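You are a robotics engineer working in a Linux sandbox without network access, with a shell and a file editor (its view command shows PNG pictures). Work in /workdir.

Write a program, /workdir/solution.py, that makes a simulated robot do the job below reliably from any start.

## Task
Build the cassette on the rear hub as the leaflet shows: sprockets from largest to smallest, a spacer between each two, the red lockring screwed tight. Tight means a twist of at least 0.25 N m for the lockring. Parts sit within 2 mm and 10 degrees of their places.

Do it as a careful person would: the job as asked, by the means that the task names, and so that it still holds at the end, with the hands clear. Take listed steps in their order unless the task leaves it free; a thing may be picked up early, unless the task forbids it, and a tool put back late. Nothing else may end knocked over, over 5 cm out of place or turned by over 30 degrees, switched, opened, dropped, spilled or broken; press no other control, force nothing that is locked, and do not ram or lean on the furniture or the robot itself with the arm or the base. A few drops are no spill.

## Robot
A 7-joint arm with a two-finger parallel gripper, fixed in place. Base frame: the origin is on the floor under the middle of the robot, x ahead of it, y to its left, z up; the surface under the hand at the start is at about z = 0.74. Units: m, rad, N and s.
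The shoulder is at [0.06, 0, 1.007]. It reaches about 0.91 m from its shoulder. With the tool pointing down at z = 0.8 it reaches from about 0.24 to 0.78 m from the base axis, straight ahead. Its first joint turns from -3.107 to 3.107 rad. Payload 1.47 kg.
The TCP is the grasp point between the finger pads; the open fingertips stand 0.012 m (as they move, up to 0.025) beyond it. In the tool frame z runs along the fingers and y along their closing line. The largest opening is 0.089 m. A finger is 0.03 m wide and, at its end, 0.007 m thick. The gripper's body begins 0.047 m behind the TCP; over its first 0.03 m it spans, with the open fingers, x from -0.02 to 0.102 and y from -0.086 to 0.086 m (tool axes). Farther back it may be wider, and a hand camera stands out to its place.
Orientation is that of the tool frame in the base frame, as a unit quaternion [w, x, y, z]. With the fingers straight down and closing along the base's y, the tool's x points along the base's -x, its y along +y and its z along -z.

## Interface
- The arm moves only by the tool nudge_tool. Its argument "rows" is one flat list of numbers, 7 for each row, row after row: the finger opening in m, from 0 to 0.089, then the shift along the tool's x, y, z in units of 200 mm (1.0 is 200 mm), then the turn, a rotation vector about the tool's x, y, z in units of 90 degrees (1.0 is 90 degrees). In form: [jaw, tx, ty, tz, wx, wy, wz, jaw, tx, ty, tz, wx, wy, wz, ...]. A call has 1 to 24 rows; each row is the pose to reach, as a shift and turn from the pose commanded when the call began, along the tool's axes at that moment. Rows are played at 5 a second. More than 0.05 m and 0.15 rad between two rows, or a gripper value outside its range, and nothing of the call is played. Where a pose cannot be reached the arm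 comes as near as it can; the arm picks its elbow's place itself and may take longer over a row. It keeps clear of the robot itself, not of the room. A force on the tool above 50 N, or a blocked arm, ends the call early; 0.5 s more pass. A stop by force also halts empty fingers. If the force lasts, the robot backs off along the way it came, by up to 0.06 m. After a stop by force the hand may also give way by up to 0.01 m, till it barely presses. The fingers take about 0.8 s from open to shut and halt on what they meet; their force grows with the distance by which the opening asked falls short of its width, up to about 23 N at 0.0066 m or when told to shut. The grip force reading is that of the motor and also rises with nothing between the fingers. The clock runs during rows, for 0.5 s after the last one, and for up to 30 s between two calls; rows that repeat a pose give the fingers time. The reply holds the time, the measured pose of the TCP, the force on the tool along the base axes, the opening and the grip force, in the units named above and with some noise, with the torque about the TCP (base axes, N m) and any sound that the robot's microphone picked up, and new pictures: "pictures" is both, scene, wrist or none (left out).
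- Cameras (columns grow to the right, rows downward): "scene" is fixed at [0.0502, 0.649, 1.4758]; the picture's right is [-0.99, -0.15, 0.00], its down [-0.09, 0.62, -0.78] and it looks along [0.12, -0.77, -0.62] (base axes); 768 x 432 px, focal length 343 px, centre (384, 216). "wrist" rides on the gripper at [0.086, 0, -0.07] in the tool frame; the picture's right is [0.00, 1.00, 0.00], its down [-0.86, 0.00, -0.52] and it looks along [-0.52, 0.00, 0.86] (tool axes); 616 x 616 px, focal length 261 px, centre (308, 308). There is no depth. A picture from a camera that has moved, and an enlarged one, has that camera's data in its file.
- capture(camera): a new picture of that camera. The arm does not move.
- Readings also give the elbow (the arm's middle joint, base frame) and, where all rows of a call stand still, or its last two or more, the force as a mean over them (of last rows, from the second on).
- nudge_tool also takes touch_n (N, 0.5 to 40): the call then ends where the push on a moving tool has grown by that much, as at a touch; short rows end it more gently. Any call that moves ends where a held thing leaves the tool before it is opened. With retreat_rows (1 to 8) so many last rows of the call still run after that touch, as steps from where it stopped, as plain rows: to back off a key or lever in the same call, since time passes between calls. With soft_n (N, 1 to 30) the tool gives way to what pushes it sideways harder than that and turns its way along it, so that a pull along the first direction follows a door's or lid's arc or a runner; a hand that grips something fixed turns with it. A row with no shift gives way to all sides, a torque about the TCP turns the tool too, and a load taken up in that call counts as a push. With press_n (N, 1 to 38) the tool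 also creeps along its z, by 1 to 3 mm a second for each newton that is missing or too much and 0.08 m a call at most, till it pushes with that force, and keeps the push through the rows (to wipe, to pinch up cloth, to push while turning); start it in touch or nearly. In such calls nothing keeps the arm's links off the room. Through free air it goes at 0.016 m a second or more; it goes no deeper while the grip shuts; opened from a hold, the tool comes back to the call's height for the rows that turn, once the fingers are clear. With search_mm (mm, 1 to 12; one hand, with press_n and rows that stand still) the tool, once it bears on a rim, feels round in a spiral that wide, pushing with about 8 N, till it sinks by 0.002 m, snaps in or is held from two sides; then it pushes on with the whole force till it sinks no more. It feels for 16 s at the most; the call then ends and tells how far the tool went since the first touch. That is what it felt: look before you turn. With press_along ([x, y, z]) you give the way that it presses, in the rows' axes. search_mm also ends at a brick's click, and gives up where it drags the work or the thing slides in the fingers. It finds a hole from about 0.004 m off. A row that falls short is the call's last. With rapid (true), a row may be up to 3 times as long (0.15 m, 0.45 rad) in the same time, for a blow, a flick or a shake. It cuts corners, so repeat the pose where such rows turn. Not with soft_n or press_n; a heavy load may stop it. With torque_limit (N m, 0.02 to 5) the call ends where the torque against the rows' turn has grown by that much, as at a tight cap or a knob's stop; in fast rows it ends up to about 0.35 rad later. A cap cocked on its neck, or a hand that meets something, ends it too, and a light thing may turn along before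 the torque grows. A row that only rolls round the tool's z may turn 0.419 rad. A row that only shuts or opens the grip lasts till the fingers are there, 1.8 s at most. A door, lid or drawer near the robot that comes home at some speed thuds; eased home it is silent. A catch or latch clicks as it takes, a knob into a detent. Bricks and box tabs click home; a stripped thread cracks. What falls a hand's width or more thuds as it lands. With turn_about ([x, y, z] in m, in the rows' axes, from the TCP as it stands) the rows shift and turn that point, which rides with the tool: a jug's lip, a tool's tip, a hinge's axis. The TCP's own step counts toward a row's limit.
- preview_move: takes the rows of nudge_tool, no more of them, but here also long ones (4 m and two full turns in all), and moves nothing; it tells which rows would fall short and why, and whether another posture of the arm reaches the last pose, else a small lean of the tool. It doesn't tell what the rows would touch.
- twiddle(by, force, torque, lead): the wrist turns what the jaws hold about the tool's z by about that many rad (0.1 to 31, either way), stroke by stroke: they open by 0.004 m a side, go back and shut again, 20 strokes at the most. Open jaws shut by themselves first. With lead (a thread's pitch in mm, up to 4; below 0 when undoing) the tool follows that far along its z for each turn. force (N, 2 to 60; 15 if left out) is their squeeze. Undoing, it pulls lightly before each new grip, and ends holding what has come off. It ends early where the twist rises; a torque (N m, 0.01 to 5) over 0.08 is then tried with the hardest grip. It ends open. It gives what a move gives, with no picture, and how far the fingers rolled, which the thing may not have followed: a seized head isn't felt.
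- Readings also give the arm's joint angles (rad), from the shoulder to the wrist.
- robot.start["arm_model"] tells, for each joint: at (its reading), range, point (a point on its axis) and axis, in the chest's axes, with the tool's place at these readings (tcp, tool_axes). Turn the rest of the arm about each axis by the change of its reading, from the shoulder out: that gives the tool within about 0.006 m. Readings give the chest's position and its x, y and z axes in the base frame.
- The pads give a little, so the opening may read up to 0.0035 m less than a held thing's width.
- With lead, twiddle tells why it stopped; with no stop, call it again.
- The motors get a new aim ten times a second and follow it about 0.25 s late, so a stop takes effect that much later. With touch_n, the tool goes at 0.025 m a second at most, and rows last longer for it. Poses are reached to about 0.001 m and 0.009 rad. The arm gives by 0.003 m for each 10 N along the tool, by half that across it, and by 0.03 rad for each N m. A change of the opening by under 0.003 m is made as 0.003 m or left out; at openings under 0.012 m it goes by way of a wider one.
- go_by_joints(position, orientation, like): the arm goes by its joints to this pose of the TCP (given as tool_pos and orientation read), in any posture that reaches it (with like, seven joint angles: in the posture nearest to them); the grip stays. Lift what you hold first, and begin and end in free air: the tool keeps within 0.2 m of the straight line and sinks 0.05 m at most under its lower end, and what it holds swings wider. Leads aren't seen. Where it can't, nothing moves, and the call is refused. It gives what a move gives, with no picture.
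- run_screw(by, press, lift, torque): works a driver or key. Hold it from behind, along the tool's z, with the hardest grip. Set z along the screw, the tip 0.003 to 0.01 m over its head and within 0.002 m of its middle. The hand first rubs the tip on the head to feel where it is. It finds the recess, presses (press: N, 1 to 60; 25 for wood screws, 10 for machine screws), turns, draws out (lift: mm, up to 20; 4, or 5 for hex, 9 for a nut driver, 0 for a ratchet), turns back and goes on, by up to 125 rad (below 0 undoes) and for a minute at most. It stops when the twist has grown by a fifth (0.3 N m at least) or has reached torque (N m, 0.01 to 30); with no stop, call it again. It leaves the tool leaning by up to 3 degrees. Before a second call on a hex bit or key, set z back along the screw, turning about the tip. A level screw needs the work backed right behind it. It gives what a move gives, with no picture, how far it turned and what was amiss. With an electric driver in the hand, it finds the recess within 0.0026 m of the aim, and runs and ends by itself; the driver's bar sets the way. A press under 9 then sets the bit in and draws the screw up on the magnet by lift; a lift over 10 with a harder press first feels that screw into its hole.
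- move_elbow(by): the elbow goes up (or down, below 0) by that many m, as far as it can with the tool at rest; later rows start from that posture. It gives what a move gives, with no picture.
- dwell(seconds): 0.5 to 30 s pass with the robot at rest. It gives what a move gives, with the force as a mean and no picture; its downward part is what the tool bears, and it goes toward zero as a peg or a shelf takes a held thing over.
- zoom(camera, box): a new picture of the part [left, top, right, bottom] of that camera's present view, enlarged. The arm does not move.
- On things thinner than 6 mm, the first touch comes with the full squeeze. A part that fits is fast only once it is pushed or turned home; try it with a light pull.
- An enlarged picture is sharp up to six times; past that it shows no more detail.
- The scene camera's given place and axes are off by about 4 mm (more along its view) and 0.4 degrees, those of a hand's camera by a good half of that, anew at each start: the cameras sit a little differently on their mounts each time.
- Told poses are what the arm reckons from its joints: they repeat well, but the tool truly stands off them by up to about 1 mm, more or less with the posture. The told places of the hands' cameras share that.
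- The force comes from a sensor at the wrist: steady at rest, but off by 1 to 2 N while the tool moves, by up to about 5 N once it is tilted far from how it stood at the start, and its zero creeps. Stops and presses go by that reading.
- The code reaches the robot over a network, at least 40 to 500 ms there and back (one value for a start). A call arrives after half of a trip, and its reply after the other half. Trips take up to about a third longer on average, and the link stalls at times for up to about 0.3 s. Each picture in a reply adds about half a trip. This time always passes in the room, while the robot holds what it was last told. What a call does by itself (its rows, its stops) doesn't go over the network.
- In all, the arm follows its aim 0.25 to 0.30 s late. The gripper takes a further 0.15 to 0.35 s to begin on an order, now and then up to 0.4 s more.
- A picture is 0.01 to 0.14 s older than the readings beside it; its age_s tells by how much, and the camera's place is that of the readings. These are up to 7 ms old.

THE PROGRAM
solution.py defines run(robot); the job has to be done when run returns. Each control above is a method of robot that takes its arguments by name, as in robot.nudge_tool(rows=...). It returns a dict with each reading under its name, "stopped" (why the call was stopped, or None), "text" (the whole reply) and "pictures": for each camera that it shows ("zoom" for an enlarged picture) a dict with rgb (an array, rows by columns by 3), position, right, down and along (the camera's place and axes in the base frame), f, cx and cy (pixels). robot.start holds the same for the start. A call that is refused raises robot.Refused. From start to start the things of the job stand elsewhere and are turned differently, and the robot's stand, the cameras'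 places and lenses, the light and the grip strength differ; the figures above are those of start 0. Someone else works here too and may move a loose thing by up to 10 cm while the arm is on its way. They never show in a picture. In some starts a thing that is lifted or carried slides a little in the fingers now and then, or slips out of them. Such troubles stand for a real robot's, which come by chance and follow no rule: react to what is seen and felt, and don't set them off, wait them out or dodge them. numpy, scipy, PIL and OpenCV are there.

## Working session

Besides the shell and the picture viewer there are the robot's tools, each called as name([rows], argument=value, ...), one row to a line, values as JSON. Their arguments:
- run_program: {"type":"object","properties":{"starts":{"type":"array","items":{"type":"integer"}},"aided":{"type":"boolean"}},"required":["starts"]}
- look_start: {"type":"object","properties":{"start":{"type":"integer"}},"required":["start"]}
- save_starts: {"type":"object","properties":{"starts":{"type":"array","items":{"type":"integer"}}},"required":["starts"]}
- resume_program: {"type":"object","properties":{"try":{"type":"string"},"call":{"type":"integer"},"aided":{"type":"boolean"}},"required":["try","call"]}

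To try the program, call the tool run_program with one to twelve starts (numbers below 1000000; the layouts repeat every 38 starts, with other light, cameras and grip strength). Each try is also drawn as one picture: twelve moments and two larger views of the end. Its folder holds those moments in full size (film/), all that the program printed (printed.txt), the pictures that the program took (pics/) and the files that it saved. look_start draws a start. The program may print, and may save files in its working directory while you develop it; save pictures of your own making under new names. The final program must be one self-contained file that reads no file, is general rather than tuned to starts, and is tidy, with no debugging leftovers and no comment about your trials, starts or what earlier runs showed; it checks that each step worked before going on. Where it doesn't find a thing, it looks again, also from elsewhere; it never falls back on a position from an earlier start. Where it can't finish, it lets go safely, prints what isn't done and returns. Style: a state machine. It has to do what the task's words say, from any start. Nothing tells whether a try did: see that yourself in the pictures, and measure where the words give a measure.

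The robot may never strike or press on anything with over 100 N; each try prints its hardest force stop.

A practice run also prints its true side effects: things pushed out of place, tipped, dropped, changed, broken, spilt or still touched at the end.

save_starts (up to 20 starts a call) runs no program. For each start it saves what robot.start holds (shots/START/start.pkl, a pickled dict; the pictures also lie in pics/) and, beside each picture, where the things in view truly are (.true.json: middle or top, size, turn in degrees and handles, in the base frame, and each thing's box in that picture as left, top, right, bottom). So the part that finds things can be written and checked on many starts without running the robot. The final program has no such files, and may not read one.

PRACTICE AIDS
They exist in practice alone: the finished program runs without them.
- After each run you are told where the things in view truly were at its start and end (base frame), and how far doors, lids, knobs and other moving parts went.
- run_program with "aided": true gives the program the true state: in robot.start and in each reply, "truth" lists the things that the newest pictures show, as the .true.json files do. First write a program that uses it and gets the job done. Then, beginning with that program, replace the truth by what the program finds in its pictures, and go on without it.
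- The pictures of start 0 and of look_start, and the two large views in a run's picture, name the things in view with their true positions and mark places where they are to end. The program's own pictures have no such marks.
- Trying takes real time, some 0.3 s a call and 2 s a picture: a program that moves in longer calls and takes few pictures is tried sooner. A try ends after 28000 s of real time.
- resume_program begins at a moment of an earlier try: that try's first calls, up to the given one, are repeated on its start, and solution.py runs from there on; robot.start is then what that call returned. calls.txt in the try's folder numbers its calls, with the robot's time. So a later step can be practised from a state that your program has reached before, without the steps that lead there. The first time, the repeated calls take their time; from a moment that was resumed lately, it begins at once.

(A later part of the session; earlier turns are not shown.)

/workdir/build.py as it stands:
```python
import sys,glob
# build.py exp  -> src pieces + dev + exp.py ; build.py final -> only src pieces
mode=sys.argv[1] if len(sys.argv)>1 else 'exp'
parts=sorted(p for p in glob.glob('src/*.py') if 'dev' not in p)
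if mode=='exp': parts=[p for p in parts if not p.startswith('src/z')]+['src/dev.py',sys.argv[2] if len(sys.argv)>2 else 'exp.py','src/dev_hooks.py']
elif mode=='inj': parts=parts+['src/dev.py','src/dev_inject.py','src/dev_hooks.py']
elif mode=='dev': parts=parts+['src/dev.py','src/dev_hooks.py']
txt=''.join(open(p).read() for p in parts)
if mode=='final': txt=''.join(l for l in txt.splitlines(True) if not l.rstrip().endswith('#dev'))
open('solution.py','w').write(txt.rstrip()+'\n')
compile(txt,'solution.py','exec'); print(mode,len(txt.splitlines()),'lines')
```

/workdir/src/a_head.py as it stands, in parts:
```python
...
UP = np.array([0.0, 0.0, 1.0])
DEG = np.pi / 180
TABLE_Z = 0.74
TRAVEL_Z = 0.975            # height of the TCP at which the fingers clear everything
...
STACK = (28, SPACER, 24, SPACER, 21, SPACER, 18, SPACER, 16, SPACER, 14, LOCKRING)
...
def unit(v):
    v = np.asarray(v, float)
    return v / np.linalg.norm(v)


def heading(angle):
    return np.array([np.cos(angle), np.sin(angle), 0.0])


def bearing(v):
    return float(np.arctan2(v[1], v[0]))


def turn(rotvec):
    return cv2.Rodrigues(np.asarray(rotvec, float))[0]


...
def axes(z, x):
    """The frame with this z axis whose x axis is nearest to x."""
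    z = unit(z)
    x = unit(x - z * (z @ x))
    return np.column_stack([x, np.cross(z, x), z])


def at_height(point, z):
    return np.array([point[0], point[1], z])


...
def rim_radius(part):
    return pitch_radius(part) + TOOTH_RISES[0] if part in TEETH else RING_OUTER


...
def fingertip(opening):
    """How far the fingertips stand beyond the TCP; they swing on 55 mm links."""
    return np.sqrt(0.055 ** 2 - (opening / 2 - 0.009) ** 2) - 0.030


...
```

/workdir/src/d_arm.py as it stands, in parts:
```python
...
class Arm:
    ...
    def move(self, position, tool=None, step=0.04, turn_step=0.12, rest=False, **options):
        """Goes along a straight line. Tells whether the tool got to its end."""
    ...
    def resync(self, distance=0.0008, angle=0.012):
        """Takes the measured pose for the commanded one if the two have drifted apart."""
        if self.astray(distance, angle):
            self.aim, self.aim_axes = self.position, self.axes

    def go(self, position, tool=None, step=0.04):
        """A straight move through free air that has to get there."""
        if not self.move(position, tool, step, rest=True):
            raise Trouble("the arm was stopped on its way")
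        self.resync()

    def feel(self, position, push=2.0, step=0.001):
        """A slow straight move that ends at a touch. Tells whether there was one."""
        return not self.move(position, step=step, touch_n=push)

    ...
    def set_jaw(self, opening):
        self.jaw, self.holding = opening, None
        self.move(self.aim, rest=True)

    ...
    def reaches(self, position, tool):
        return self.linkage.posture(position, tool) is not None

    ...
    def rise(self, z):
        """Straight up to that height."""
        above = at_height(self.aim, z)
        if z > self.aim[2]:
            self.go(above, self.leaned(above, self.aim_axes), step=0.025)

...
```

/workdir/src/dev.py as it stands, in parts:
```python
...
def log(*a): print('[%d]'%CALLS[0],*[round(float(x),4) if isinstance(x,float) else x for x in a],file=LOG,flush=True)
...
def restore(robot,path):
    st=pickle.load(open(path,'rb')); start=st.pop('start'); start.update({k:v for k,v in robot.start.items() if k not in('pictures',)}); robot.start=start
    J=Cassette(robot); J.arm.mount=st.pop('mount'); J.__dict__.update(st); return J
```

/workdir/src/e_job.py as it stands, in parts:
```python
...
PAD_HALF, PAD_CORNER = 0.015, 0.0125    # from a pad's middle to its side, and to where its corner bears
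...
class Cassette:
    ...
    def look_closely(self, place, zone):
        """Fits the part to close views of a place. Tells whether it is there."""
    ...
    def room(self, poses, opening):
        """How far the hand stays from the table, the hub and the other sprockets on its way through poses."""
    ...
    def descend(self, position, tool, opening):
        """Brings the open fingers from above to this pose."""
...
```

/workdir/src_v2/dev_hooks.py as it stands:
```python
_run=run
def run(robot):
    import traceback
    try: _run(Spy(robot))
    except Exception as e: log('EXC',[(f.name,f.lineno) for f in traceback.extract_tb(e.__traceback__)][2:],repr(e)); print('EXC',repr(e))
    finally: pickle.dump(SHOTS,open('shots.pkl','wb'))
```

```bash
cd /workdir && sed -n '5,16p;29,38p;48,56p' runs/045_start76/trace.txt | cut -c1-230; sed -n '12,18p;192,200p' runs/044_start76/trace.txt | cut -c1-230; grep -n -B2 -A12 'lean' runs/042_start76/log.txt | head -60 | cut -c1-200
```

```text
5 go_by_joints {}  -> 185.8 [0.4759, 0.0427, 0.9753] F [0.0, -0.6, -0.4] T [0.04, 0.0, -0.01] w 0.04 J [0.276, -0.04, 0.08, 2.098, -0.492, 1.333, 2.145]  
6 nudge_tool {} (4, [53.0, -37.5, 0.0, 65.0, 0.0, 0.0, 0.0]) -> 187.3 [0.4754, 0.0423, 0.8998] F [0.46, -0.28, -1.02] T [0.01, 0.01, -0.01] w 0.0528 J   
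7 nudge_tool {'touch_n': 3.0} (6, [53.0, -13.4, 0.0, 23.2, 0.0, 0.0, 0.0]) -> 189.3 [0.4755, 0.0427, 0.8732] F [0.0, -0.2, -0.5] T [0.0, 0.0, -0.01] w 0.0528 J   
8 nudge_tool {'touch_n': 3.0} (22, [53.0, 0.0, 0.0, 105.2, 0.0, 0.0, 0.0]) -> 194.7 [0.4736, -0.0104, 0.7822] F [0.1, -0.2, -0.5] T [-0.01, 0.02, -0.02] w 0.0528 J   
9 nudge_tool {'touch_n': 3.0} (1, [53.0, 0.0, 0.0, 4.8, 0.0, 0.0, 0.0]) -> 195.6 [0.4744, -0.0126, 0.778] F [0.4, -0.1, -0.3] T [0.0, 0.04, -0.04] w 0.0528 J   
10 nudge_tool {'touch_n': 2.5} (15, [53.0, -7.0, 0.0, 12.1, 0.0, 0.0, 0.0]) -> 199.1 [0.4742, -0.0125, 0.767] F [0.0, -0.2, -0.1] T [0.02, 0.0, -0.01] w 0.0528 J  stopped in row 14: the force on the tool changed by as much as was 
11 nudge_tool {} (1, [53.0, -0.5, 0.0, -0.6, 0.0, 0.0, 0.0]) -> 200.0 [0.4738, -0.0114, 0.7672] F [0.2, -0.4, -0.6] T [0.0, 0.02, -0.02] w 0.0528 J   
12 nudge_tool {} (3, [0.0, 0.0, 0.0, 0.0, 0.0, 0.0, 0.0]) -> 201.9 [0.4752, -0.0103, 0.771] F [-0.49, -0.29, 4.03] T [0.01, 0.01, -0.03] w 0.0 J  stopped in row 1: the held thing left the tool; the commanded pose is now the measur
13 dwell {'seconds': 0.6}  -> 203.2 [0.4755, -0.0103, 0.7713] F [0.06, -0.52, -0.6] T [0.04, -0.02, -0.01] w 0.0 J   
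14 nudge_tool {} (6, [0.0, 7.4, -0.1, -13.0, 0.0, 0.0, 0.0]) -> 205.2 [0.4758, -0.0102, 0.7858] F [0.15, -0.31, -0.46] T [0.01, 0.02, -0.02] w 0.0 J   
15 nudge_tool {} (4, [0.0, 0.0, 0.0, -50.0, 0.0, 0.0, 0.0]) -> 206.7 [0.4763, 0.0146, 0.8291] F [-0.23, -0.46, -0.36] T [0.01, 0.01, -0.02] w 0.0 J   
16 nudge_tool {} (8, [0.0, 72.3, -0.7, -126.4, 0.0, 0.0, 0.0]) -> 209.0 [0.4755, 0.0147, 0.9751] F [-0.12, -0.44, -0.15] T [0.0, 0.02, -0.02] w 0.0 J   
29 go_by_joints {}  -> 234.9 [0.4487, 0.0247, 0.9747] F [0.1, -0.5, -0.4] T [0.03, -0.01, 0.01] w 0.0 J [0.361, -0.389, 0.026, 2.536, -0.824, 1.004, 1.81]  
30 nudge_tool {} (4, [53.0, -48.2, -0.3, 57.5, -0.0, -0.0, 0.0]) -> 236.4 [0.4491, 0.0252, 0.9002] F [0.25, -0.29, -0.74] T [0.04, 0.0, 0.0] w 0.0532 J   
31 nudge_tool {'touch_n': 3.0} (8, [53.0, -23.0, 0.2, 27.5, -0.0, -0.0, 0.0]) -> 238.9 [0.4491, 0.0251, 0.8644] F [0.2, -0.7, -0.3] T [0.06, 0.0, 0.02] w 0.0532 J   
32 nudge_tool {'touch_n': 3.0} (22, [53.0, -0.0, -0.2, 110.0, -0.0, -0.0, 0.0]) -> 244.0 [0.4892, -0.0333, 0.7801] F [0.2, -0.5, -0.3] T [0.03, 0.0, 0.0] w 0.0532 J   
33 nudge_tool {'touch_n': 2.5} (15, [53.0, -9.0, 0.3, 10.7, -0.0, -0.0, 0.0]) -> 247.9 [0.4898, -0.0333, 0.7669] F [0.7, -0.4, 0.0] T [0.03, 0.05, -0.04] w 0.0532 J  stopped in row 15: the force on the tool changed by as much as w
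34 nudge_tool {} (1, [53.0, -0.6, 0.0, -0.7, -0.0, -0.0, 0.0]) -> 248.8 [0.4888, -0.032, 0.7669] F [0.5, -0.7, -0.2] T [0.07, 0.04, -0.01] w 0.0532 J   
35 nudge_tool {} (3, [0.0, 0.0, 0.0, 0.0, -0.0, -0.0, 0.0]) -> 250.5 [0.4882, -0.0335, 0.7703] F [-0.09, -0.58, 2.55] T [0.03, 0.01, -0.01] w 0.0 J  stopped in row 3: the held thing left the tool; the commanded pose is now the mea
36 dwell {'seconds': 0.6}  -> 251.7 [0.4887, -0.0333, 0.7704] F [0.27, -0.6, -0.34] T [0.03, 0.01, -0.01] w 0.0 J   
37 nudge_tool {} (6, [0.0, 9.6, 0.1, -11.5, -0.0, -0.0, 0.0]) -> 253.7 [0.4888, -0.0333, 0.7848] F [0.28, -0.59, -0.33] T [0.04, -0.01, 0.01] w 0.0 J   
38 nudge_tool {} (4, [0.0, 0.0, 0.0, -50.0, 0.0, 0.0, 0.0]) -> 255.2 [0.4698, -0.007, 0.8232] F [-0.16, -0.48, -0.12] T [0.03, -0.01, 0.0] w 0.0 J   
48 go_by_joints {}  -> 276.2 [0.3678, 0.0099, 0.9748] F [0.2, -0.2, -0.5] T [-0.02, 0.01, -0.02] w 0.0 J [0.506, -0.454, 0.0, 2.545, -0.67, 1.37, 2.145]  
49 nudge_tool {} (4, [24.8, -48.2, 0.0, 57.5, 0.0, 0.0, 0.0]) -> 277.7 [0.3679, 0.0092, 0.8999] F [0.46, 0.06, -0.81] T [-0.02, 0.0, -0.01] w 0.0248 J   
50 nudge_tool {'touch_n': 3.0} (8, [24.8, -23.8, 0.0, 28.3, 0.0, 0.0, 0.0]) -> 280.1 [0.3676, 0.009, 0.8627] F [0.3, 0.0, -0.5] T [-0.06, 0.02, -0.04] w 0.0248 J   
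51 nudge_tool {'touch_n': 3.0} (22, [24.8, 0.0, -0.0, 110.0, 0.0, 0.0, 0.0]) -> 285.2 [0.3806, -0.0599, 0.7793] F [0.1, 0.0, -0.3] T [-0.02, 0.0, -0.01] w 0.0248 J   
52 nudge_tool {'touch_n': 2.5} (15, [24.8, -9.0, 0.0, 10.7, 0.0, 0.0, 0.0]) -> 288.5 [0.3804, -0.0596, 0.7691] F [0.1, 0.1, 0.3] T [-0.02, -0.01, -0.01] w 0.0248 J  stopped in row 13: the force on the tool changed by as much as wa
53 nudge_tool {} (1, [24.8, -0.6, -0.0, 0.7, 0.0, 0.0, 0.0]) -> 289.4 [0.3803, -0.0596, 0.7691] F [-0.7, -0.3, 2.9] T [-0.04, 0.01, 0.0] w 0.0252 J   
54 nudge_tool {} (3, [0.0, 0.0, 0.0, 0.0, 0.0, 0.0, 0.0]) -> 291.6 [0.3802, -0.059, 0.7701] F [-0.77, 0.37, 4.75] T [-0.02, -0.01, 0.0] w 0.0 J   
55 dwell {'seconds': 0.6}  -> 292.9 [0.3802, -0.059, 0.7701] F [-0.84, 0.64, 6.13] T [-0.01, -0.03, 0.02] w 0.0 J   
56 nudge_tool {} (6, [0.0, 9.6, 0.0, -11.5, 0.0, 0.0, 0.0]) -> 294.0 [0.3798, -0.0598, 0.7783] F [-0.2, 0.0, -0.3] T [-0.03, -0.03, 0.0] w 0.0 J  stopped in row 3: the held thing left the tool; the commanded pose is now the measur
12 nudge_tool {} (4, [53.0, 19.4, 0.0, 72.4, 0.0, 0.0, 0.0]) -> 198.3 [0.5156, -0.0588, 0.8998] F [0.64, -0.6, -0.29] T [0.07, 0.06, 0.01] w 0.0528 J   
13 nudge_tool {'touch_n': 3.0} (4, [53.0, 4.4, 0.0, 16.5, 0.0, 0.0, 0.0]) -> 199.8 [0.5165, -0.0583, 0.883] F [0.4, -0.5, -0.3] T [0.07, 0.04, 0.01] w 0.0528 J   
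14 nudge_tool {'touch_n': 3.0} (22, [53.0, -0.0, -0.0, 105.2, 0.0, 0.0, 0.0]) -> 205.0 [0.5383, -0.0421, 0.7811] F [0.7, -0.6, 0.0] T [0.07, 0.1, 0.03] w 0.0528 J   
15 nudge_tool {'touch_n': 3.0} (1, [53.0, 0.0, 0.0, 4.8, 0.0, 0.0, 0.0]) -> 205.9 [0.5391, -0.0417, 0.7768] F [0.4, -0.4, -0.2] T [0.06, 0.05, 0.01] w 0.0528 J   
16 nudge_tool {'touch_n': 2.5} (13, [53.0, 3.1, 0.0, 11.6, 0.0, 0.0, 0.0]) -> 209.4 [0.5393, -0.0419, 0.7658] F [0.3, -0.5, -0.1] T [0.06, 0.03, 0.01] w 0.0528 J  stopped in row 13: the force on the tool changed by as much as was 
17 nudge_tool {} (1, [53.0, 0.0, 0.0, -0.4, 0.0, 0.0, 0.0]) -> 210.4 [0.5392, -0.0418, 0.7658] F [0.3, -0.4, 0.0] T [0.05, 0.03, 0.01] w 0.0528 J   
18 nudge_tool {} (3, [0.0, 0.0, 0.0, 0.0, 0.0, 0.0, 0.0]) -> 212.3 [0.5398, -0.0416, 0.7692] F [-0.36, -0.03, 4.33] T [0.07, 0.13, 0.01] w 0.0 J   
192 zoom {'camera': 'wrist'}  -> None None F None T None w None J   
193 go_by_joints {}  -> 590.2 [0.4958, 0.0064, 0.9756] F [0.0, -0.1, -0.8] T [-0.02, 0.0, -0.02] w 0.024 J [0.087, -0.089, 0.051, 2.124, -0.274, 1.162, 1.848]  
194 nudge_tool {'touch_n': 3.0} (19, [53.0, -23.8, 0.0, 89.0, 0.0, 0.0, 0.0]) -> 594.7 [0.4958, 0.0058, 0.8832] F [0.0, 0.2, -0.6] T [-0.06, 0.0, -0.02] w 0.0528 J   
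195 nudge_tool {'touch_n': 3.0} (22, [53.0, -0.0, -0.0, 110.0, 0.0, 0.0, 0.0]) -> 599.8 [0.4946, -0.0222, 0.777] F [0.0, 0.5, -0.6] T [-0.09, -0.01, -0.02] w 0.0528 J   
196 nudge_tool {'touch_n': 2.5} (13, [53.0, -3.1, 0.0, 11.6, 0.0, 0.0, 0.0]) -> 603.4 [0.4948, -0.0226, 0.7656] F [-0.1, 0.1, -0.4] T [-0.03, -0.04, -0.01] w 0.0528 J  stopped in row 13: the force on the tool changed by as much as
197 nudge_tool {} (1, [53.0, 0.0, 0.0, -0.4, 0.0, 0.0, 0.0]) -> 604.3 [0.4948, -0.0226, 0.7656] F [-0.1, 0.1, -0.3] T [-0.04, -0.02, -0.01] w 0.0528 J   
198 nudge_tool {} (3, [0.0, 0.0, 0.0, 0.0, 0.0, 0.0, 0.0]) -> 606.5 [0.4952, -0.0225, 0.7677] F [-1.27, 0.09, 2.74] T [-0.04, 0.04, -0.01] w 0.0404 J   
199 nudge_tool {} (5, [0.0, 2.9, -0.0, -10.2, 0.0, 0.0, 0.0]) -> 608.2 [0.4949, -0.0226, 0.7762] F [-0.17, 0.13, -2.18] T [-0.05, 0.02, -0.02] w 0.0404 J   
200 nudge_tool {} (8, [0.0, 0.0, 0.0, -110.0, 0.0, 0.0, 0.0]) -> 610.5 [0.4953, 0.0061, 0.8832] F [-0.28, 0.13, -1.88] T [-0.06, 0.03, -0.02] w 0.0404 J   
```

```bash
cd /workdir && ls runs/042_start76; cut -c1-200 runs/042_start76/log.txt | tail -30; grep -n "0.0, 0.0, 0.0, 0.0, " runs/042_start76/trace.txt | head -0; awk '{print}' runs/042_start76/trace.txt | grep -B3 -A1 -E "\[0.0, 0.0, 0.0, 0.0" | cut -c1-200 | tail -42
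```

```text
calls.txt
film
film.png
log.txt
pics
printed.txt
shots.pkl
solution.py
trace.txt
[4] !close 21 [ 0.4881 -0.1636  0.7421] 0.5351 0.7971
[39] ! 21 0 1 floor 0.0008 w 0.0374 0.0332 0.0332 0.0332 F -0.08 1.66 -0.4 [(np.float64(2.0), np.float64(2.6), 0.8, np.float64(3.9)), (np.float64(1.5), np.float64(1.4), 0.0, np.float64(-0.1)), (np.flo
[43] !close 21 [ 0.49   -0.164   0.7418] 0.4906 0.7984
[78] ! 21 0 0 floor 0.0005 w 0.0374 0.0332 0.0332 0.0332 F -0.32 2.38 -0.13 [(np.float64(2.0), np.float64(1.4), 0.0, np.float64(3.7)), (np.float64(1.5), np.float64(1.8), 0.0, np.float64(-0.3)), (np.fl
[82] !close 21 [ 0.49   -0.1631  0.7423] 0.4843 0.7911
[91] ! 21 5 1 floor 0.0011 w 0.0319 0.0 0.0 0.0 F -0.04 4.11 -0.1 []
[95] !close 21 [ 0.4932 -0.1575  0.7416] 0.406 0.799
[104] ! 21 15 1 floor 0.001 w 0.0299 0.0 0.0 0.0 F 0.85 4.94 -0.5 []
[108] !close 21 [ 0.4928 -0.1576  0.7413] 0.5377 0.764
[118] ! 21 15 0 floor 0.0012 w 0.0299 0.028 0.028 0.028 F 1.62 2.75 -0.81 []
[122] !close 21 [ 0.4924 -0.1575  0.7417] 0.3493 0.7928
[131] ! 21 30 1 floor 0.0016 w 0.0299 0.0 0.0 0.0 F -0.01 3.86 -0.3 []
[135] !close 21 [ 0.4921 -0.1577  0.7417] 1.3659 0.7741
[145] ! 21 30 0 floor 0.0018 w 0.0299 0.028 0.028 0.028 F 0.15 1.57 -0.84 []
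[149] !close 21 [ 0.493  -0.1574  0.7418] 0.2397 0.7517
[158] ! 21 -15 1 floor 0.0013 w 0.0319 0.0 0.0 0.0 F -0.44 4.31 -0.5 []
84 nudge_tool {} (8, [40.9, -17.6, 0.0, 201.4, 0.0, 0.0, 0.0]) -> 312.0 [0.4897, -0.1943, 0.7725] F [0.23, -0.14, -0.59] T [-0.04, 0.01, -0.01] w 0.0392 J   
85 nudge_tool {'touch_n': 2.5} (14, [40.9, -1.1, 0.0, 13.0, 0.0, 0.0, 0.0]) -> 314.6 [0.49, -0.1944, 0.7659] F [-0.1, -0.2, 0.0] T [0.03, 0.0, -0.01] w 0.0392 J  stopped in row 10: the force on the to
86 nudge_tool {} (3, [40.9, -0.0, 0.0, 0.5, 0.0, 0.0, 0.0]) -> 316.0 [0.4901, -0.1944, 0.7659] F [-0.08, -0.1, -0.04] T [0.02, 0.02, -0.01] w 0.0392 J   
87 nudge_tool {} (3, [0.0, 0.0, 0.0, 0.0, 0.0, 0.0, 0.0]) -> 317.9 [0.4906, -0.1958, 0.7675] F [-0.42, -0.78, 4.11] T [0.02, 0.05, 0.01] w 0.0 J   
88 nudge_tool {} (7, [0.0, 2.9, 1.2, -21.9, 0.0, 0.0, 0.0]) -> 319.0 [0.4901, -0.1951, 0.7778] F [0.0, 0.0, -0.1] T [0.0, 0.02, -0.02] w 0.0 J  stopped in row 3: the held thing left the tool; the comm
--
97 nudge_tool {} (8, [38.9, -51.9, 0.0, 193.8, 0.0, 0.0, 0.0]) -> 333.8 [0.4884, -0.1881, 0.7738] F [-0.14, -0.08, -0.56] T [0.01, -0.04, -0.01] w 0.0388 J   
98 nudge_tool {'touch_n': 2.5} (14, [38.9, -3.4, 0.0, 12.6, 0.0, 0.0, 0.0]) -> 336.4 [0.4887, -0.1881, 0.7674] F [-0.5, -0.4, 0.8] T [0.05, -0.02, 0.01] w 0.0388 J  stopped in row 10: the force on the
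99 nudge_tool {} (3, [38.9, -0.1, 0.0, 0.5, 0.0, 0.0, 0.0]) -> 337.7 [0.4887, -0.1881, 0.7674] F [-0.25, -0.35, 0.85] T [0.05, -0.02, 0.01] w 0.0388 J   
100 nudge_tool {} (3, [0.0, 0.0, 0.0, 0.0, 0.0, 0.0, 0.0]) -> 339.6 [0.4892, -0.1886, 0.7692] F [-0.67, -0.02, 4.94] T [0.02, 0.01, -0.01] w 0.0 J   
101 nudge_tool {} (7, [0.0, 6.7, 0.2, -21.3, 0.0, 0.0, 0.0]) -> 340.8 [0.4884, -0.1884, 0.7794] F [0.0, 0.5, -0.5] T [-0.08, -0.04, -0.03] w 0.0 J  stopped in row 3: the held thing left the tool; the 
--
110 nudge_tool {} (8, [38.9, -51.9, 0.0, 193.8, 0.0, 0.0, 0.0]) -> 355.3 [0.4838, -0.1868, 0.7742] F [0.19, -0.31, -0.48] T [0.02, -0.01, -0.01] w 0.0388 J   
111 nudge_tool {'touch_n': 2.5} (14, [38.9, -3.4, 0.0, 12.6, 0.0, 0.0, 0.0]) -> 358.0 [0.4845, -0.1872, 0.7676] F [-0.2, -0.3, -0.3] T [0.02, -0.04, 0.0] w 0.0388 J  stopped in row 10: the force on th
112 nudge_tool {} (3, [38.9, -0.1, 0.0, 0.5, 0.0, 0.0, 0.0]) -> 359.3 [0.4845, -0.1871, 0.7675] F [-0.58, 0.11, 1.62] T [0.01, -0.03, -0.01] w 0.0388 J   
113 nudge_tool {} (3, [0.0, 0.0, 0.0, 0.0, 0.0, 0.0, 0.0]) -> 361.6 [0.4841, -0.1874, 0.7682] F [-0.05, 0.45, 2.75] T [0.06, -0.03, -0.01] w 0.028 J   
114 nudge_tool {} (7, [0.0, 5.6, -0.0, -20.3, 0.0, 0.0, 0.0]) -> 363.8 [0.4838, -0.1874, 0.7876] F [-0.16, -0.24, -0.81] T [-0.01, 0.0, -0.01] w 0.028 J   
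--
124 nudge_tool {} (7, [38.9, -100.0, 0.0, 173.2, 0.0, 0.0, 0.0]) -> 381.1 [0.4813, -0.1859, 0.7747] F [-0.03, -0.5, -0.6] T [0.04, -0.04, 0.02] w 0.0388 J   
125 nudge_tool {'touch_n': 2.5} (14, [38.9, -6.5, 0.0, 11.3, 0.0, 0.0, 0.0]) -> 383.6 [0.4813, -0.1861, 0.7686] F [-0.1, -0.4, 0.0] T [0.05, -0.03, 0.02] w 0.0388 J  stopped in row 9: the force on the
126 nudge_tool {} (3, [38.9, -0.2, 0.0, 0.4, 0.0, 0.0, 0.0]) -> 384.9 [0.4813, -0.1861, 0.7686] F [-0.18, -0.38, -0.01] T [0.03, -0.03, 0.01] w 0.0388 J   
127 nudge_tool {} (3, [0.0, 0.0, 0.0, 0.0, 0.0, 0.0, 0.0]) -> 386.8 [0.4816, -0.1857, 0.7706] F [-0.84, -0.05, 3.86] T [0.06, -0.04, 0.03] w 0.0 J  stopped in row 2: the held thing left the tool; the 
128 nudge_tool {} (7, [0.0, 11.4, -0.3, -19.4, 0.0, 0.0, 0.0]) -> 387.9 [0.4815, -0.1859, 0.7806] F [0.0, -0.9, -0.3] T [0.1, -0.03, 0.05] w 0.0 J  stopped in row 3: the held thing left the tool; the 
--
137 nudge_tool {} (7, [38.9, -100.0, 0.0, 173.2, 0.0, 0.0, 0.0]) -> 403.5 [0.4773, -0.1842, 0.7752] F [-0.15, -0.92, -0.53] T [0.07, -0.04, 0.03] w 0.0388 J   
138 nudge_tool {'touch_n': 2.5} (14, [38.9, -6.5, 0.0, 11.3, 0.0, 0.0, 0.0]) -> 406.0 [0.4773, -0.1839, 0.7688] F [-0.3, -0.6, 0.2] T [0.06, -0.04, 0.02] w 0.0388 J  stopped in row 9: the force on the
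139 nudge_tool {} (3, [38.9, -0.2, 0.0, 0.4, 0.0, 0.0, 0.0]) -> 407.4 [0.4773, -0.1839, 0.7688] F [-0.23, -0.62, 0.15] T [0.08, -0.03, 0.03] w 0.0388 J   
140 nudge_tool {} (3, [0.0, 0.0, 0.0, 0.0, 0.0, 0.0, 0.0]) -> 409.3 [0.4774, -0.1842, 0.7694] F [-0.59, -0.45, 1.57] T [0.09, -0.06, 0.02] w 0.028 J   
141 nudge_tool {} (7, [0.0, 10.7, -0.1, -18.2, 0.0, 0.0, 0.0]) -> 411.5 [0.4774, -0.1846, 0.7894] F [-0.31, -0.64, -0.84] T [0.06, -0.07, 0.05] w 0.028 J   
--
151 nudge_tool {} (8, [40.9, 52.0, 0.0, 193.9, 0.0, 0.0, 0.0]) -> 429.1 [0.4776, -0.1833, 0.7742] F [0.0, -0.38, -0.97] T [0.01, -0.03, -0.02] w 0.0408 J   
152 nudge_tool {'touch_n': 2.5} (14, [40.9, 3.4, 0.0, 12.6, 0.0, 0.0, 0.0]) -> 431.8 [0.4777, -0.1832, 0.7675] F [-0.4, 0.0, -0.4] T [0.02, -0.01, -0.02] w 0.0408 J  stopped in row 10: the force on th
153 nudge_tool {} (3, [40.9, 0.1, 0.0, 0.5, 0.0, 0.0, 0.0]) -> 433.1 [0.4778, -0.1833, 0.7675] F [-0.25, -0.05, -0.44] T [0.0, -0.02, -0.01] w 0.0408 J   
154 nudge_tool {} (3, [0.0, 0.0, 0.0, 0.0, 0.0, 0.0, 0.0]) -> 435.2 [0.4792, -0.1838, 0.7692] F [-0.64, -0.01, 4.31] T [0.01, -0.06, -0.02] w 0.0 J   
155 nudge_tool {} (7, [0.0, -4.4, 0.0, -21.8, 0.0, 0.0, 0.0]) -> 436.4 [0.4788, -0.1838, 0.7798] F [-0.4, 0.1, -0.5] T [-0.01, -0.04, -0.02] w 0.0 J  stopped in row 3: the held thing left the tool; th
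```

```bash
cd /workdir && for r in 040 041 042; do echo "== $r"; sed -n '/^def restore/,/^_run=run/p' runs/${r}_start76/solution.py | tail -n +4 | cut -c1-220; done; grep '!' runs/040_start76/log.txt | grep -v close | cut -c1-150 | head -20
```

```text
== 040
def attempt(J,mode,swing,force):
    arm=J.arm; (m,fr),R=J.found,rim_radius(J.part); fr=fr*[1,np.sign(fr[2,2]),np.sign(fr[2,2])]
    span=mode=='span'; width=2*R if span else R-FINGER_IN_BORE; opening=width+.009
    tool=axes(-UP,turn(UP*swing)@arm.outward(m)); tips=at_height(m,TABLE_Z)+(0 if span else tool[:,1]*(FINGER_IN_BORE+width/2))
    arm.jaw=opening; arm.hover(tips,tool); arm.go(tips+UP*(fingertip(opening)+.012))
    arm.feel(tips+UP*(fingertip(opening)-.004),2.5,.001); z=arm.position[2]-fingertip(opening)
    if force:
        arm.press(force); arm.jaw=0.0; arm.read(arm.robot.nudge_tool(rows=[0.,0,0,0,0,0,0]*3,press_n=force)); arm.aim=arm.position
    else: arm.set_jaw(0.0)
    w,F,z2=arm.width,arm.force,arm.position[2]-fingertip(arm.width)
    arm.move(arm.aim+UP*.02,step=.005,rest=True); w2=arm.width
    if w2>.01: arm.move(arm.aim,turn(UP*.3)@arm.aim_axes,rest=True)
    w3=arm.width
    arm.move(arm.aim-UP*.018,step=.005,rest=True); arm.set_jaw(min(w3+.006,.089)); arm.rise(.9)
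    log('!',J.part,mode,round(swing/DEG),force,'floor',z,'w',width,w,w2,w3,'F',F,z2)
def run(robot):
    J=restore(robot,'/workdir/runs/039_start76/state.pkl'); arm=J.arm
    for d,p in ((0,(.512,-.015)),(4,(.488,-.164)),(10,(.404,-.061))):
        J.done=d; p=np.r_[p,.742]
        for mode,swing,force in [('wall',0,0),('wall',90,2.),('wall',180,5.),('wall',-90,0)]+[('span',0,0),('span',45,2.),('span',90,5.)]*(d==10):
            arm.jaw=.024
            if not J.look_closely(p,(TABLE_Z-.001,TABLE_Z+.002)): log('not seen'); break
            p=J.found[0]
            try: attempt(J,mode,swing*DEG,force)
            except Trouble as e: log('T',e); arm.rise(.95)
_run=run
== 041
def attempt(J,mode,swing,force):
    arm=J.arm; (m,fr),R=J.found,rim_radius(J.part); fr=fr*[1,np.sign(fr[2,2]),np.sign(fr[2,2])]
    span=mode=='span'; width=2*R if span else R-FINGER_IN_BORE; opening=width+(.006 if span else .008)
    tool=axes(-UP,turn(UP*swing)@arm.outward(m)); tips=at_height(m,TABLE_Z)+(0 if span else tool[:,1]*(FINGER_IN_BORE+width/2))
    arm.jaw=opening; arm.hover(tips,tool); arm.go(tips+UP*(fingertip(opening)+.008))
    arm.feel(tips+UP*(fingertip(opening)-.004),2.5,.001); z=arm.position[2]-fingertip(opening); err=tool.T@(arm.position-tips)
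    arm.move(arm.aim-UP*force*.0003,rest=True); F0=arm.force
    arm.set_jaw(0.0)
    w,F,z2=arm.width,arm.force,arm.position[2]-fingertip(arm.width); base=arm.position
    arm.move(base+UP*.02,step=.005,rest=True); w2=arm.width
    if w2>.01: arm.move(arm.aim,turn(UP*.3)@arm.aim_axes,rest=True); arm.move(base+UP*.003,step=.005,rest=True)
    w3=arm.width
    arm.set_jaw(min(w3+.006,.089)); arm.move(at_height(arm.aim,.9))
    log('!',J.part,mode,round(swing/DEG),force,'floor',z,err[:2],'w',width,w,w2,w3,'F',F0[2],F[2],z2)
def run(robot):
    J=restore(robot,'/workdir/runs/039_start76/state.pkl'); arm=J.arm
    for d,p in ((10,(.404,-.061)),(4,(.488,-.164))):
        J.done=d; p=np.r_[p,.742]
        for mode,swing,force in [('span',0,5),('span',45,12.),('span',90,22.)]*(d==10)+[('wall',0,10),('wall',90,20.),('wall',-90,30.)]:
            arm.jaw=.024
            if not J.look_closely(p,(TABLE_Z-.001,TABLE_Z+.002)): log('not seen'); break
            p=J.found[0]
            try: attempt(J,mode,swing*DEG,force)
            except Trouble as e: log('T',e); arm.rise(.95)
_run=run
== 042
def attempt(J,lean,gap,soft):
    arm=J.arm; (m,fr),R=J.found,rim_radius(J.part); N=J.part
    a0=bearing(fr[:,0])+(np.pi/N if gap else 0); want=bearing(arm.outward(m))-np.pi/2; a=want+wrap(a0-want,2*np.pi/N)
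    flat=axes(-UP,heading(a+np.pi/2)); tool=flat@turn([0,lean*DEG,0])
    inner=FINGER_IN_BORE if lean==0 else .0135 if lean<8 else .0155; width=R-inner; opening=width+.009
    corner=at_height(m,TABLE_Z)+flat[:,1]*(inner+width/2)
    side=np.sign(tool[2,0]) if lean else 0
    tips=corner+tool[:,0]*side*.0125
    arm.jaw=opening; P=tips-tool[:,2]*fingertip(opening); arm.hover(P,tool); arm.go(P+UP*.008,tool)
    arm.feel(P-UP*.005,2.5,.001); z=arm.position[2]-P[2]
    arm.move(arm.aim-UP*.0005,rest=True); F0=arm.force; ws=[]
    if soft:
        for k in np.arange(.002,-.0045,-.0005):
            arm.set_jaw(width+k+.004); arm.set_jaw(width+k); ws.append((round(k*1e3,1),round((arm.width-width)*1e3,1),arm.reply['grip_force'],round(arm.force[2],1)))
            if arm.reply['grip_force']>6: break
    else: arm.set_jaw(0.0)
    w,F=arm.width,arm.force; base=arm.position
    arm.move(base+UP*.02,step=.005,rest=True); w2=arm.width; F2=arm.force[2]; keep(arm.look(),'lift')
    if w2>.01: arm.move(base+UP*.003,step=.005,rest=True)
    w3=arm.width
    arm.set_jaw(min(w3+.006,.089)); arm.move(at_height(arm.aim,.9))
    log('!',J.part,lean,gap,'floor',z,'w',width,w,w2,w3,'F',F0[2],F[2],F2,ws)
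def run(robot):
    J=restore(robot,'/workdir/runs/039_start76/state.pkl'); arm=J.arm
    for d,p in ((4,(.488,-.164)),):
        J.done=d; p=np.r_[p,.742]
        for args in [(0,1,1),(0,0,1),(5,1,0),(15,1,0),(15,0,0),(30,1,0),(30,0,0),(-15,1,0)]:
            arm.jaw=.024
            if not J.look_closely(p,(TABLE_Z-.001,TABLE_Z+.002)): log('not seen'); break
            p=J.found[0]
            try: attempt(J,*args)
            except Trouble as e: log('T',e); arm.rise(.95)
    keep(arm.zoom(arm.position+arm.axes@np.array([0,.012,.015]),.05),'tip')
    arm.set_jaw(.089); keep(arm.zoom(arm.position+arm.axes@np.array([0,.045,.0]),.05),'tip')
_run=run
[80] ! 21 wall 90 2.0 floor 0.7405 w 0.0374 0.0 0.0 0.0 F [ 0.   0.1 -0.4] 0.7423
[174] ! 14 span 0 0 floor 0.7403 w 0.0627 0.0612 0.0612 0.0612 F [-0.45  0.3   4.96] 0.7406
[201] ! 14 span 90 5.0 floor 0.7405 w 0.0627 0.0 0.0 0.0 F [-0.1 -0.3 -0.4] 0.7429
```

```bash
cd /workdir && cat > exp.py <<'E'
def attempt(job,part,place,lean,corner,extra,k):
    global STACK
    arm=job.arm; STACK=(part,); job.done=0; arm.jaw=.024
    if not job.look_closely(place,((TABLE_Z-.001,TABLE_Z+.002),1.0)): log('lost'); return place
    middle,frame=job.found; middle=at_height(middle,TABLE_Z+.0009); frame=axes(UP,frame[:,0]); width=rim_radius(part)-.0165; opening=width+.008; down=-UP
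    want=heading(bearing(middle-job.rack)+(k%3-1)*.5)
    lean*=DEG
    for way,side,s in product(sorted((frame@heading(2*np.pi*t/part) for t in range(part)),key=lambda w:-w@want),(1,-1),(1,-1)):
        tool=np.column_stack([np.cross(way,down)*side,way*side,down])@turn([0,s*lean,0])
        tips=middle+down*.0009+way*(rim_radius(part)-width/2)+down*(.002-(PAD_HALF-corner)*np.sin(lean))
        pinch=tips+tool@[s*corner,0,-fingertip(width)]
        away=pinch-down*.012-tool[:,2]*.11
        if tool[2,0]>0 and arm.reaches(pinch,tool) and arm.reaches(away,tool) and job.room([(away,tool),(pinch,tool)],opening)>.004: break
    else: log('no way'); return middle
    try:
        job.setbacks=0; job.descend(away,tool,opening); arm.go(pinch-down*.012,tool,step=.012)
        swing=fingertip(width)-fingertip(opening)
        arm.feel(pinch+down*.002,2.5,.001); z=arm.aim[2]
        arm.move(arm.aim+down*extra,rest=True); f0=arm.force[2]
        c=arm.position+arm.axes@[s*.015,0,fingertip(width)]-middle; off=c@unit(at_height(tool[:,0]*s,0))
        arm.set_jaw(0.0); w=arm.width; f=arm.force[2]
        res='miss'
        if w>.4*width:
            p=arm.aim; arm.move(p+UP*.02,step=.004); arm.move(p+UP*.06); arm.move(p+UP*.02); res='HELD' if arm.width>.4*width else 'fell'
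            arm.move(p+UP*(extra+.002),step=.004)
        log('RES',part,'lean',round(lean/DEG),'corner',corner,'extra',extra,res,'w',w-width,'floor',z-pinch[2],'off',off,'F',f0,f)
    except Trouble as t: log('RES trouble',t)
    arm.resync(0,0); arm.set_jaw(opening) if res!='miss' else None
    for _ in range(2): arm.move(at_height(arm.aim,.80),step=.008)
    arm.move(arm.aim-arm.aim_axes[:,2]*.05); arm.rise(TRAVEL_Z)
    return middle
def run(robot):
    job=restore(robot,'/workdir/runs/039_start76/state.pkl'); job.done=0; job.tried=[]
    P={28:np.array([.512,-.015,.741]),21:np.array([.488,-.164,.741]),14:np.array([.404,-.061,.741])}; k=0
    for lean,corner,extra in ((15,.0145,.0),(30,.015,.0),(45,.015,.0),(15,.0145,.002),(30,.015,.002),(45,.015,.002),(8,.014,.001),(22,.0145,.001)):
        for part in P:
            P[part]=attempt(job,part,P[part],lean,corner,extra,k); k+=1
        k+=1
E
python3 build.py exp
```

```text
exp 1443 lines
```

resume_program(try="039_start76", call=81, aided=true)

```text
start 76: the program ran to its end; ended at 1009 s after 430 calls; force stops 0; side effects: none; picture: runs/046_start76/film.png
truly, at the start (base frame, m): twenty-eight tooth sprocket middle [0.709, 0.019, 0.806], turned -72.0 degrees; sprocket spacer middle [0.586, -0.303, 0.759], turned -125.0 degrees; twenty-four tooth sprocket middle [0.67, 0.138, 0.798], turned -72.0 degrees; sprocket spacer middle [0.543, -0.365, 0.759], turned -125.0 degrees; twenty-one tooth sprocket middle [0.623, 0.122, 0.793], turned -72.0 degrees; sprocket spacer middle [0.499, -0.426, 0.759], turned -125.0 degrees; eighteen tooth sprocket middle [0.663, 0.003, 0.787], turned -72.0 degrees; sprocket spacer middle [0.648, -0.347, 0.759], turned -125.0 degrees; sixteen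 tooth sprocket middle [0.617, -0.012, 0.783], turned -71.0 degrees; sprocket spacer middle [0.605, -0.409, 0.759], turned -125.0 degrees; fourteen tooth sprocket middle [0.577, 0.107, 0.779], turned -71.0 degrees; lockring middle [0.561, -0.47, 0.761], turned -125.0 degrees
truly, at the end (base frame, m):
```

```bash
cd /workdir; grep -E 'RES|lost|no way|EXC' runs/046_start76/log.txt | cut -c1-190
```

```text
[15] RES 28 lean 15 corner 0.0145 extra 0.0 HELD w -0.0026 floor 0.0012 off 0.0284 F -0.1 2.9
[31] RES 21 lean 15 corner 0.0145 extra 0.0 miss w -0.0289 floor 0.0019 off 0.0285 F -0.15 2.99
[46] RES 14 lean 15 corner 0.0145 extra 0.0 miss w -0.0148 floor 0.0024 off 0.028 F -0.16 1.66
[65] RES 28 lean 30 corner 0.015 extra 0.0 HELD w -0.0022 floor 0.0013 off 0.0261 F -0.09 2.27
[81] RES 21 lean 30 corner 0.015 extra 0.0 miss w -0.0289 floor 0.0019 off 0.0261 F 0.12 2.98
[96] RES 14 lean 30 corner 0.015 extra 0.0 miss w -0.0148 floor 0.0023 off 0.026 F -0.46 1.03
[115] RES 28 lean 45 corner 0.015 extra 0.0 HELD w -0.001 floor 0.0016 off 0.0217 F -0.02 1.82
[135] RES 21 lean 45 corner 0.015 extra 0.0 HELD w -0.0009 floor 0.0019 off 0.0211 F -0.58 0.47
[151] RES 14 lean 45 corner 0.015 extra 0.0 miss w -0.0148 floor 0.0022 off 0.021 F -0.44 2.1
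[170] RES 28 lean 15 corner 0.0145 extra 0.002 HELD w -0.0026 floor 0.0014 off 0.0285 F 3.98 7.22
[186] RES 21 lean 15 corner 0.0145 extra 0.002 miss w -0.0289 floor 0.0019 off 0.0286 F 3.86 5.44
[201] RES 14 lean 15 corner 0.0145 extra 0.002 miss w -0.0148 floor 0.0025 off 0.0285 F 5.02 5.97
[220] RES 28 lean 30 corner 0.015 extra 0.002 HELD w -0.0022 floor 0.0013 off 0.026 F 3.98 5.92
[236] RES 21 lean 30 corner 0.015 extra 0.002 miss w -0.0289 floor 0.0019 off 0.026 F 3.79 5.98
[255] RES 14 lean 30 corner 0.015 extra 0.002 HELD w -0.0004 floor 0.0022 off 0.0261 F 4.8 4.78
[275] RES 28 lean 45 corner 0.015 extra 0.002 HELD w -0.001 floor 0.0017 off 0.0218 F 4.27 5.99
[295] RES 21 lean 45 corner 0.015 extra 0.002 HELD w -0.0005 floor 0.002 off 0.0211 F 4.43 4.56
[315] RES 14 lean 45 corner 0.015 extra 0.002 fell w -0.0016 floor 0.0022 off 0.0214 F 5.62 5.75
[331] RES 28 lean 8 corner 0.014 extra 0.001 miss w -0.043 floor 0.0014 off 0.0288 F 2.01 6.76
[350] RES 21 lean 8 corner 0.014 extra 0.001 HELD w -0.0017 floor 0.0016 off 0.0291 F 2.13 3.75
[366] RES 14 lean 8 corner 0.014 extra 0.001 miss w -0.0148 floor 0.0024 off 0.0283 F 2.52 4.12
[385] RES 28 lean 22 corner 0.0145 extra 0.001 HELD w -0.0022 floor 0.0014 off 0.0272 F 2.1 4.05
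[405] RES 21 lean 22 corner 0.0145 extra 0.001 HELD w -0.0009 floor 0.0021 off 0.0266 F 1.96 2.5
[425] RES 14 lean 22 corner 0.0145 extra 0.001 HELD w -0.0004 floor 0.0023 off 0.0273 F 2.56 2.55
```

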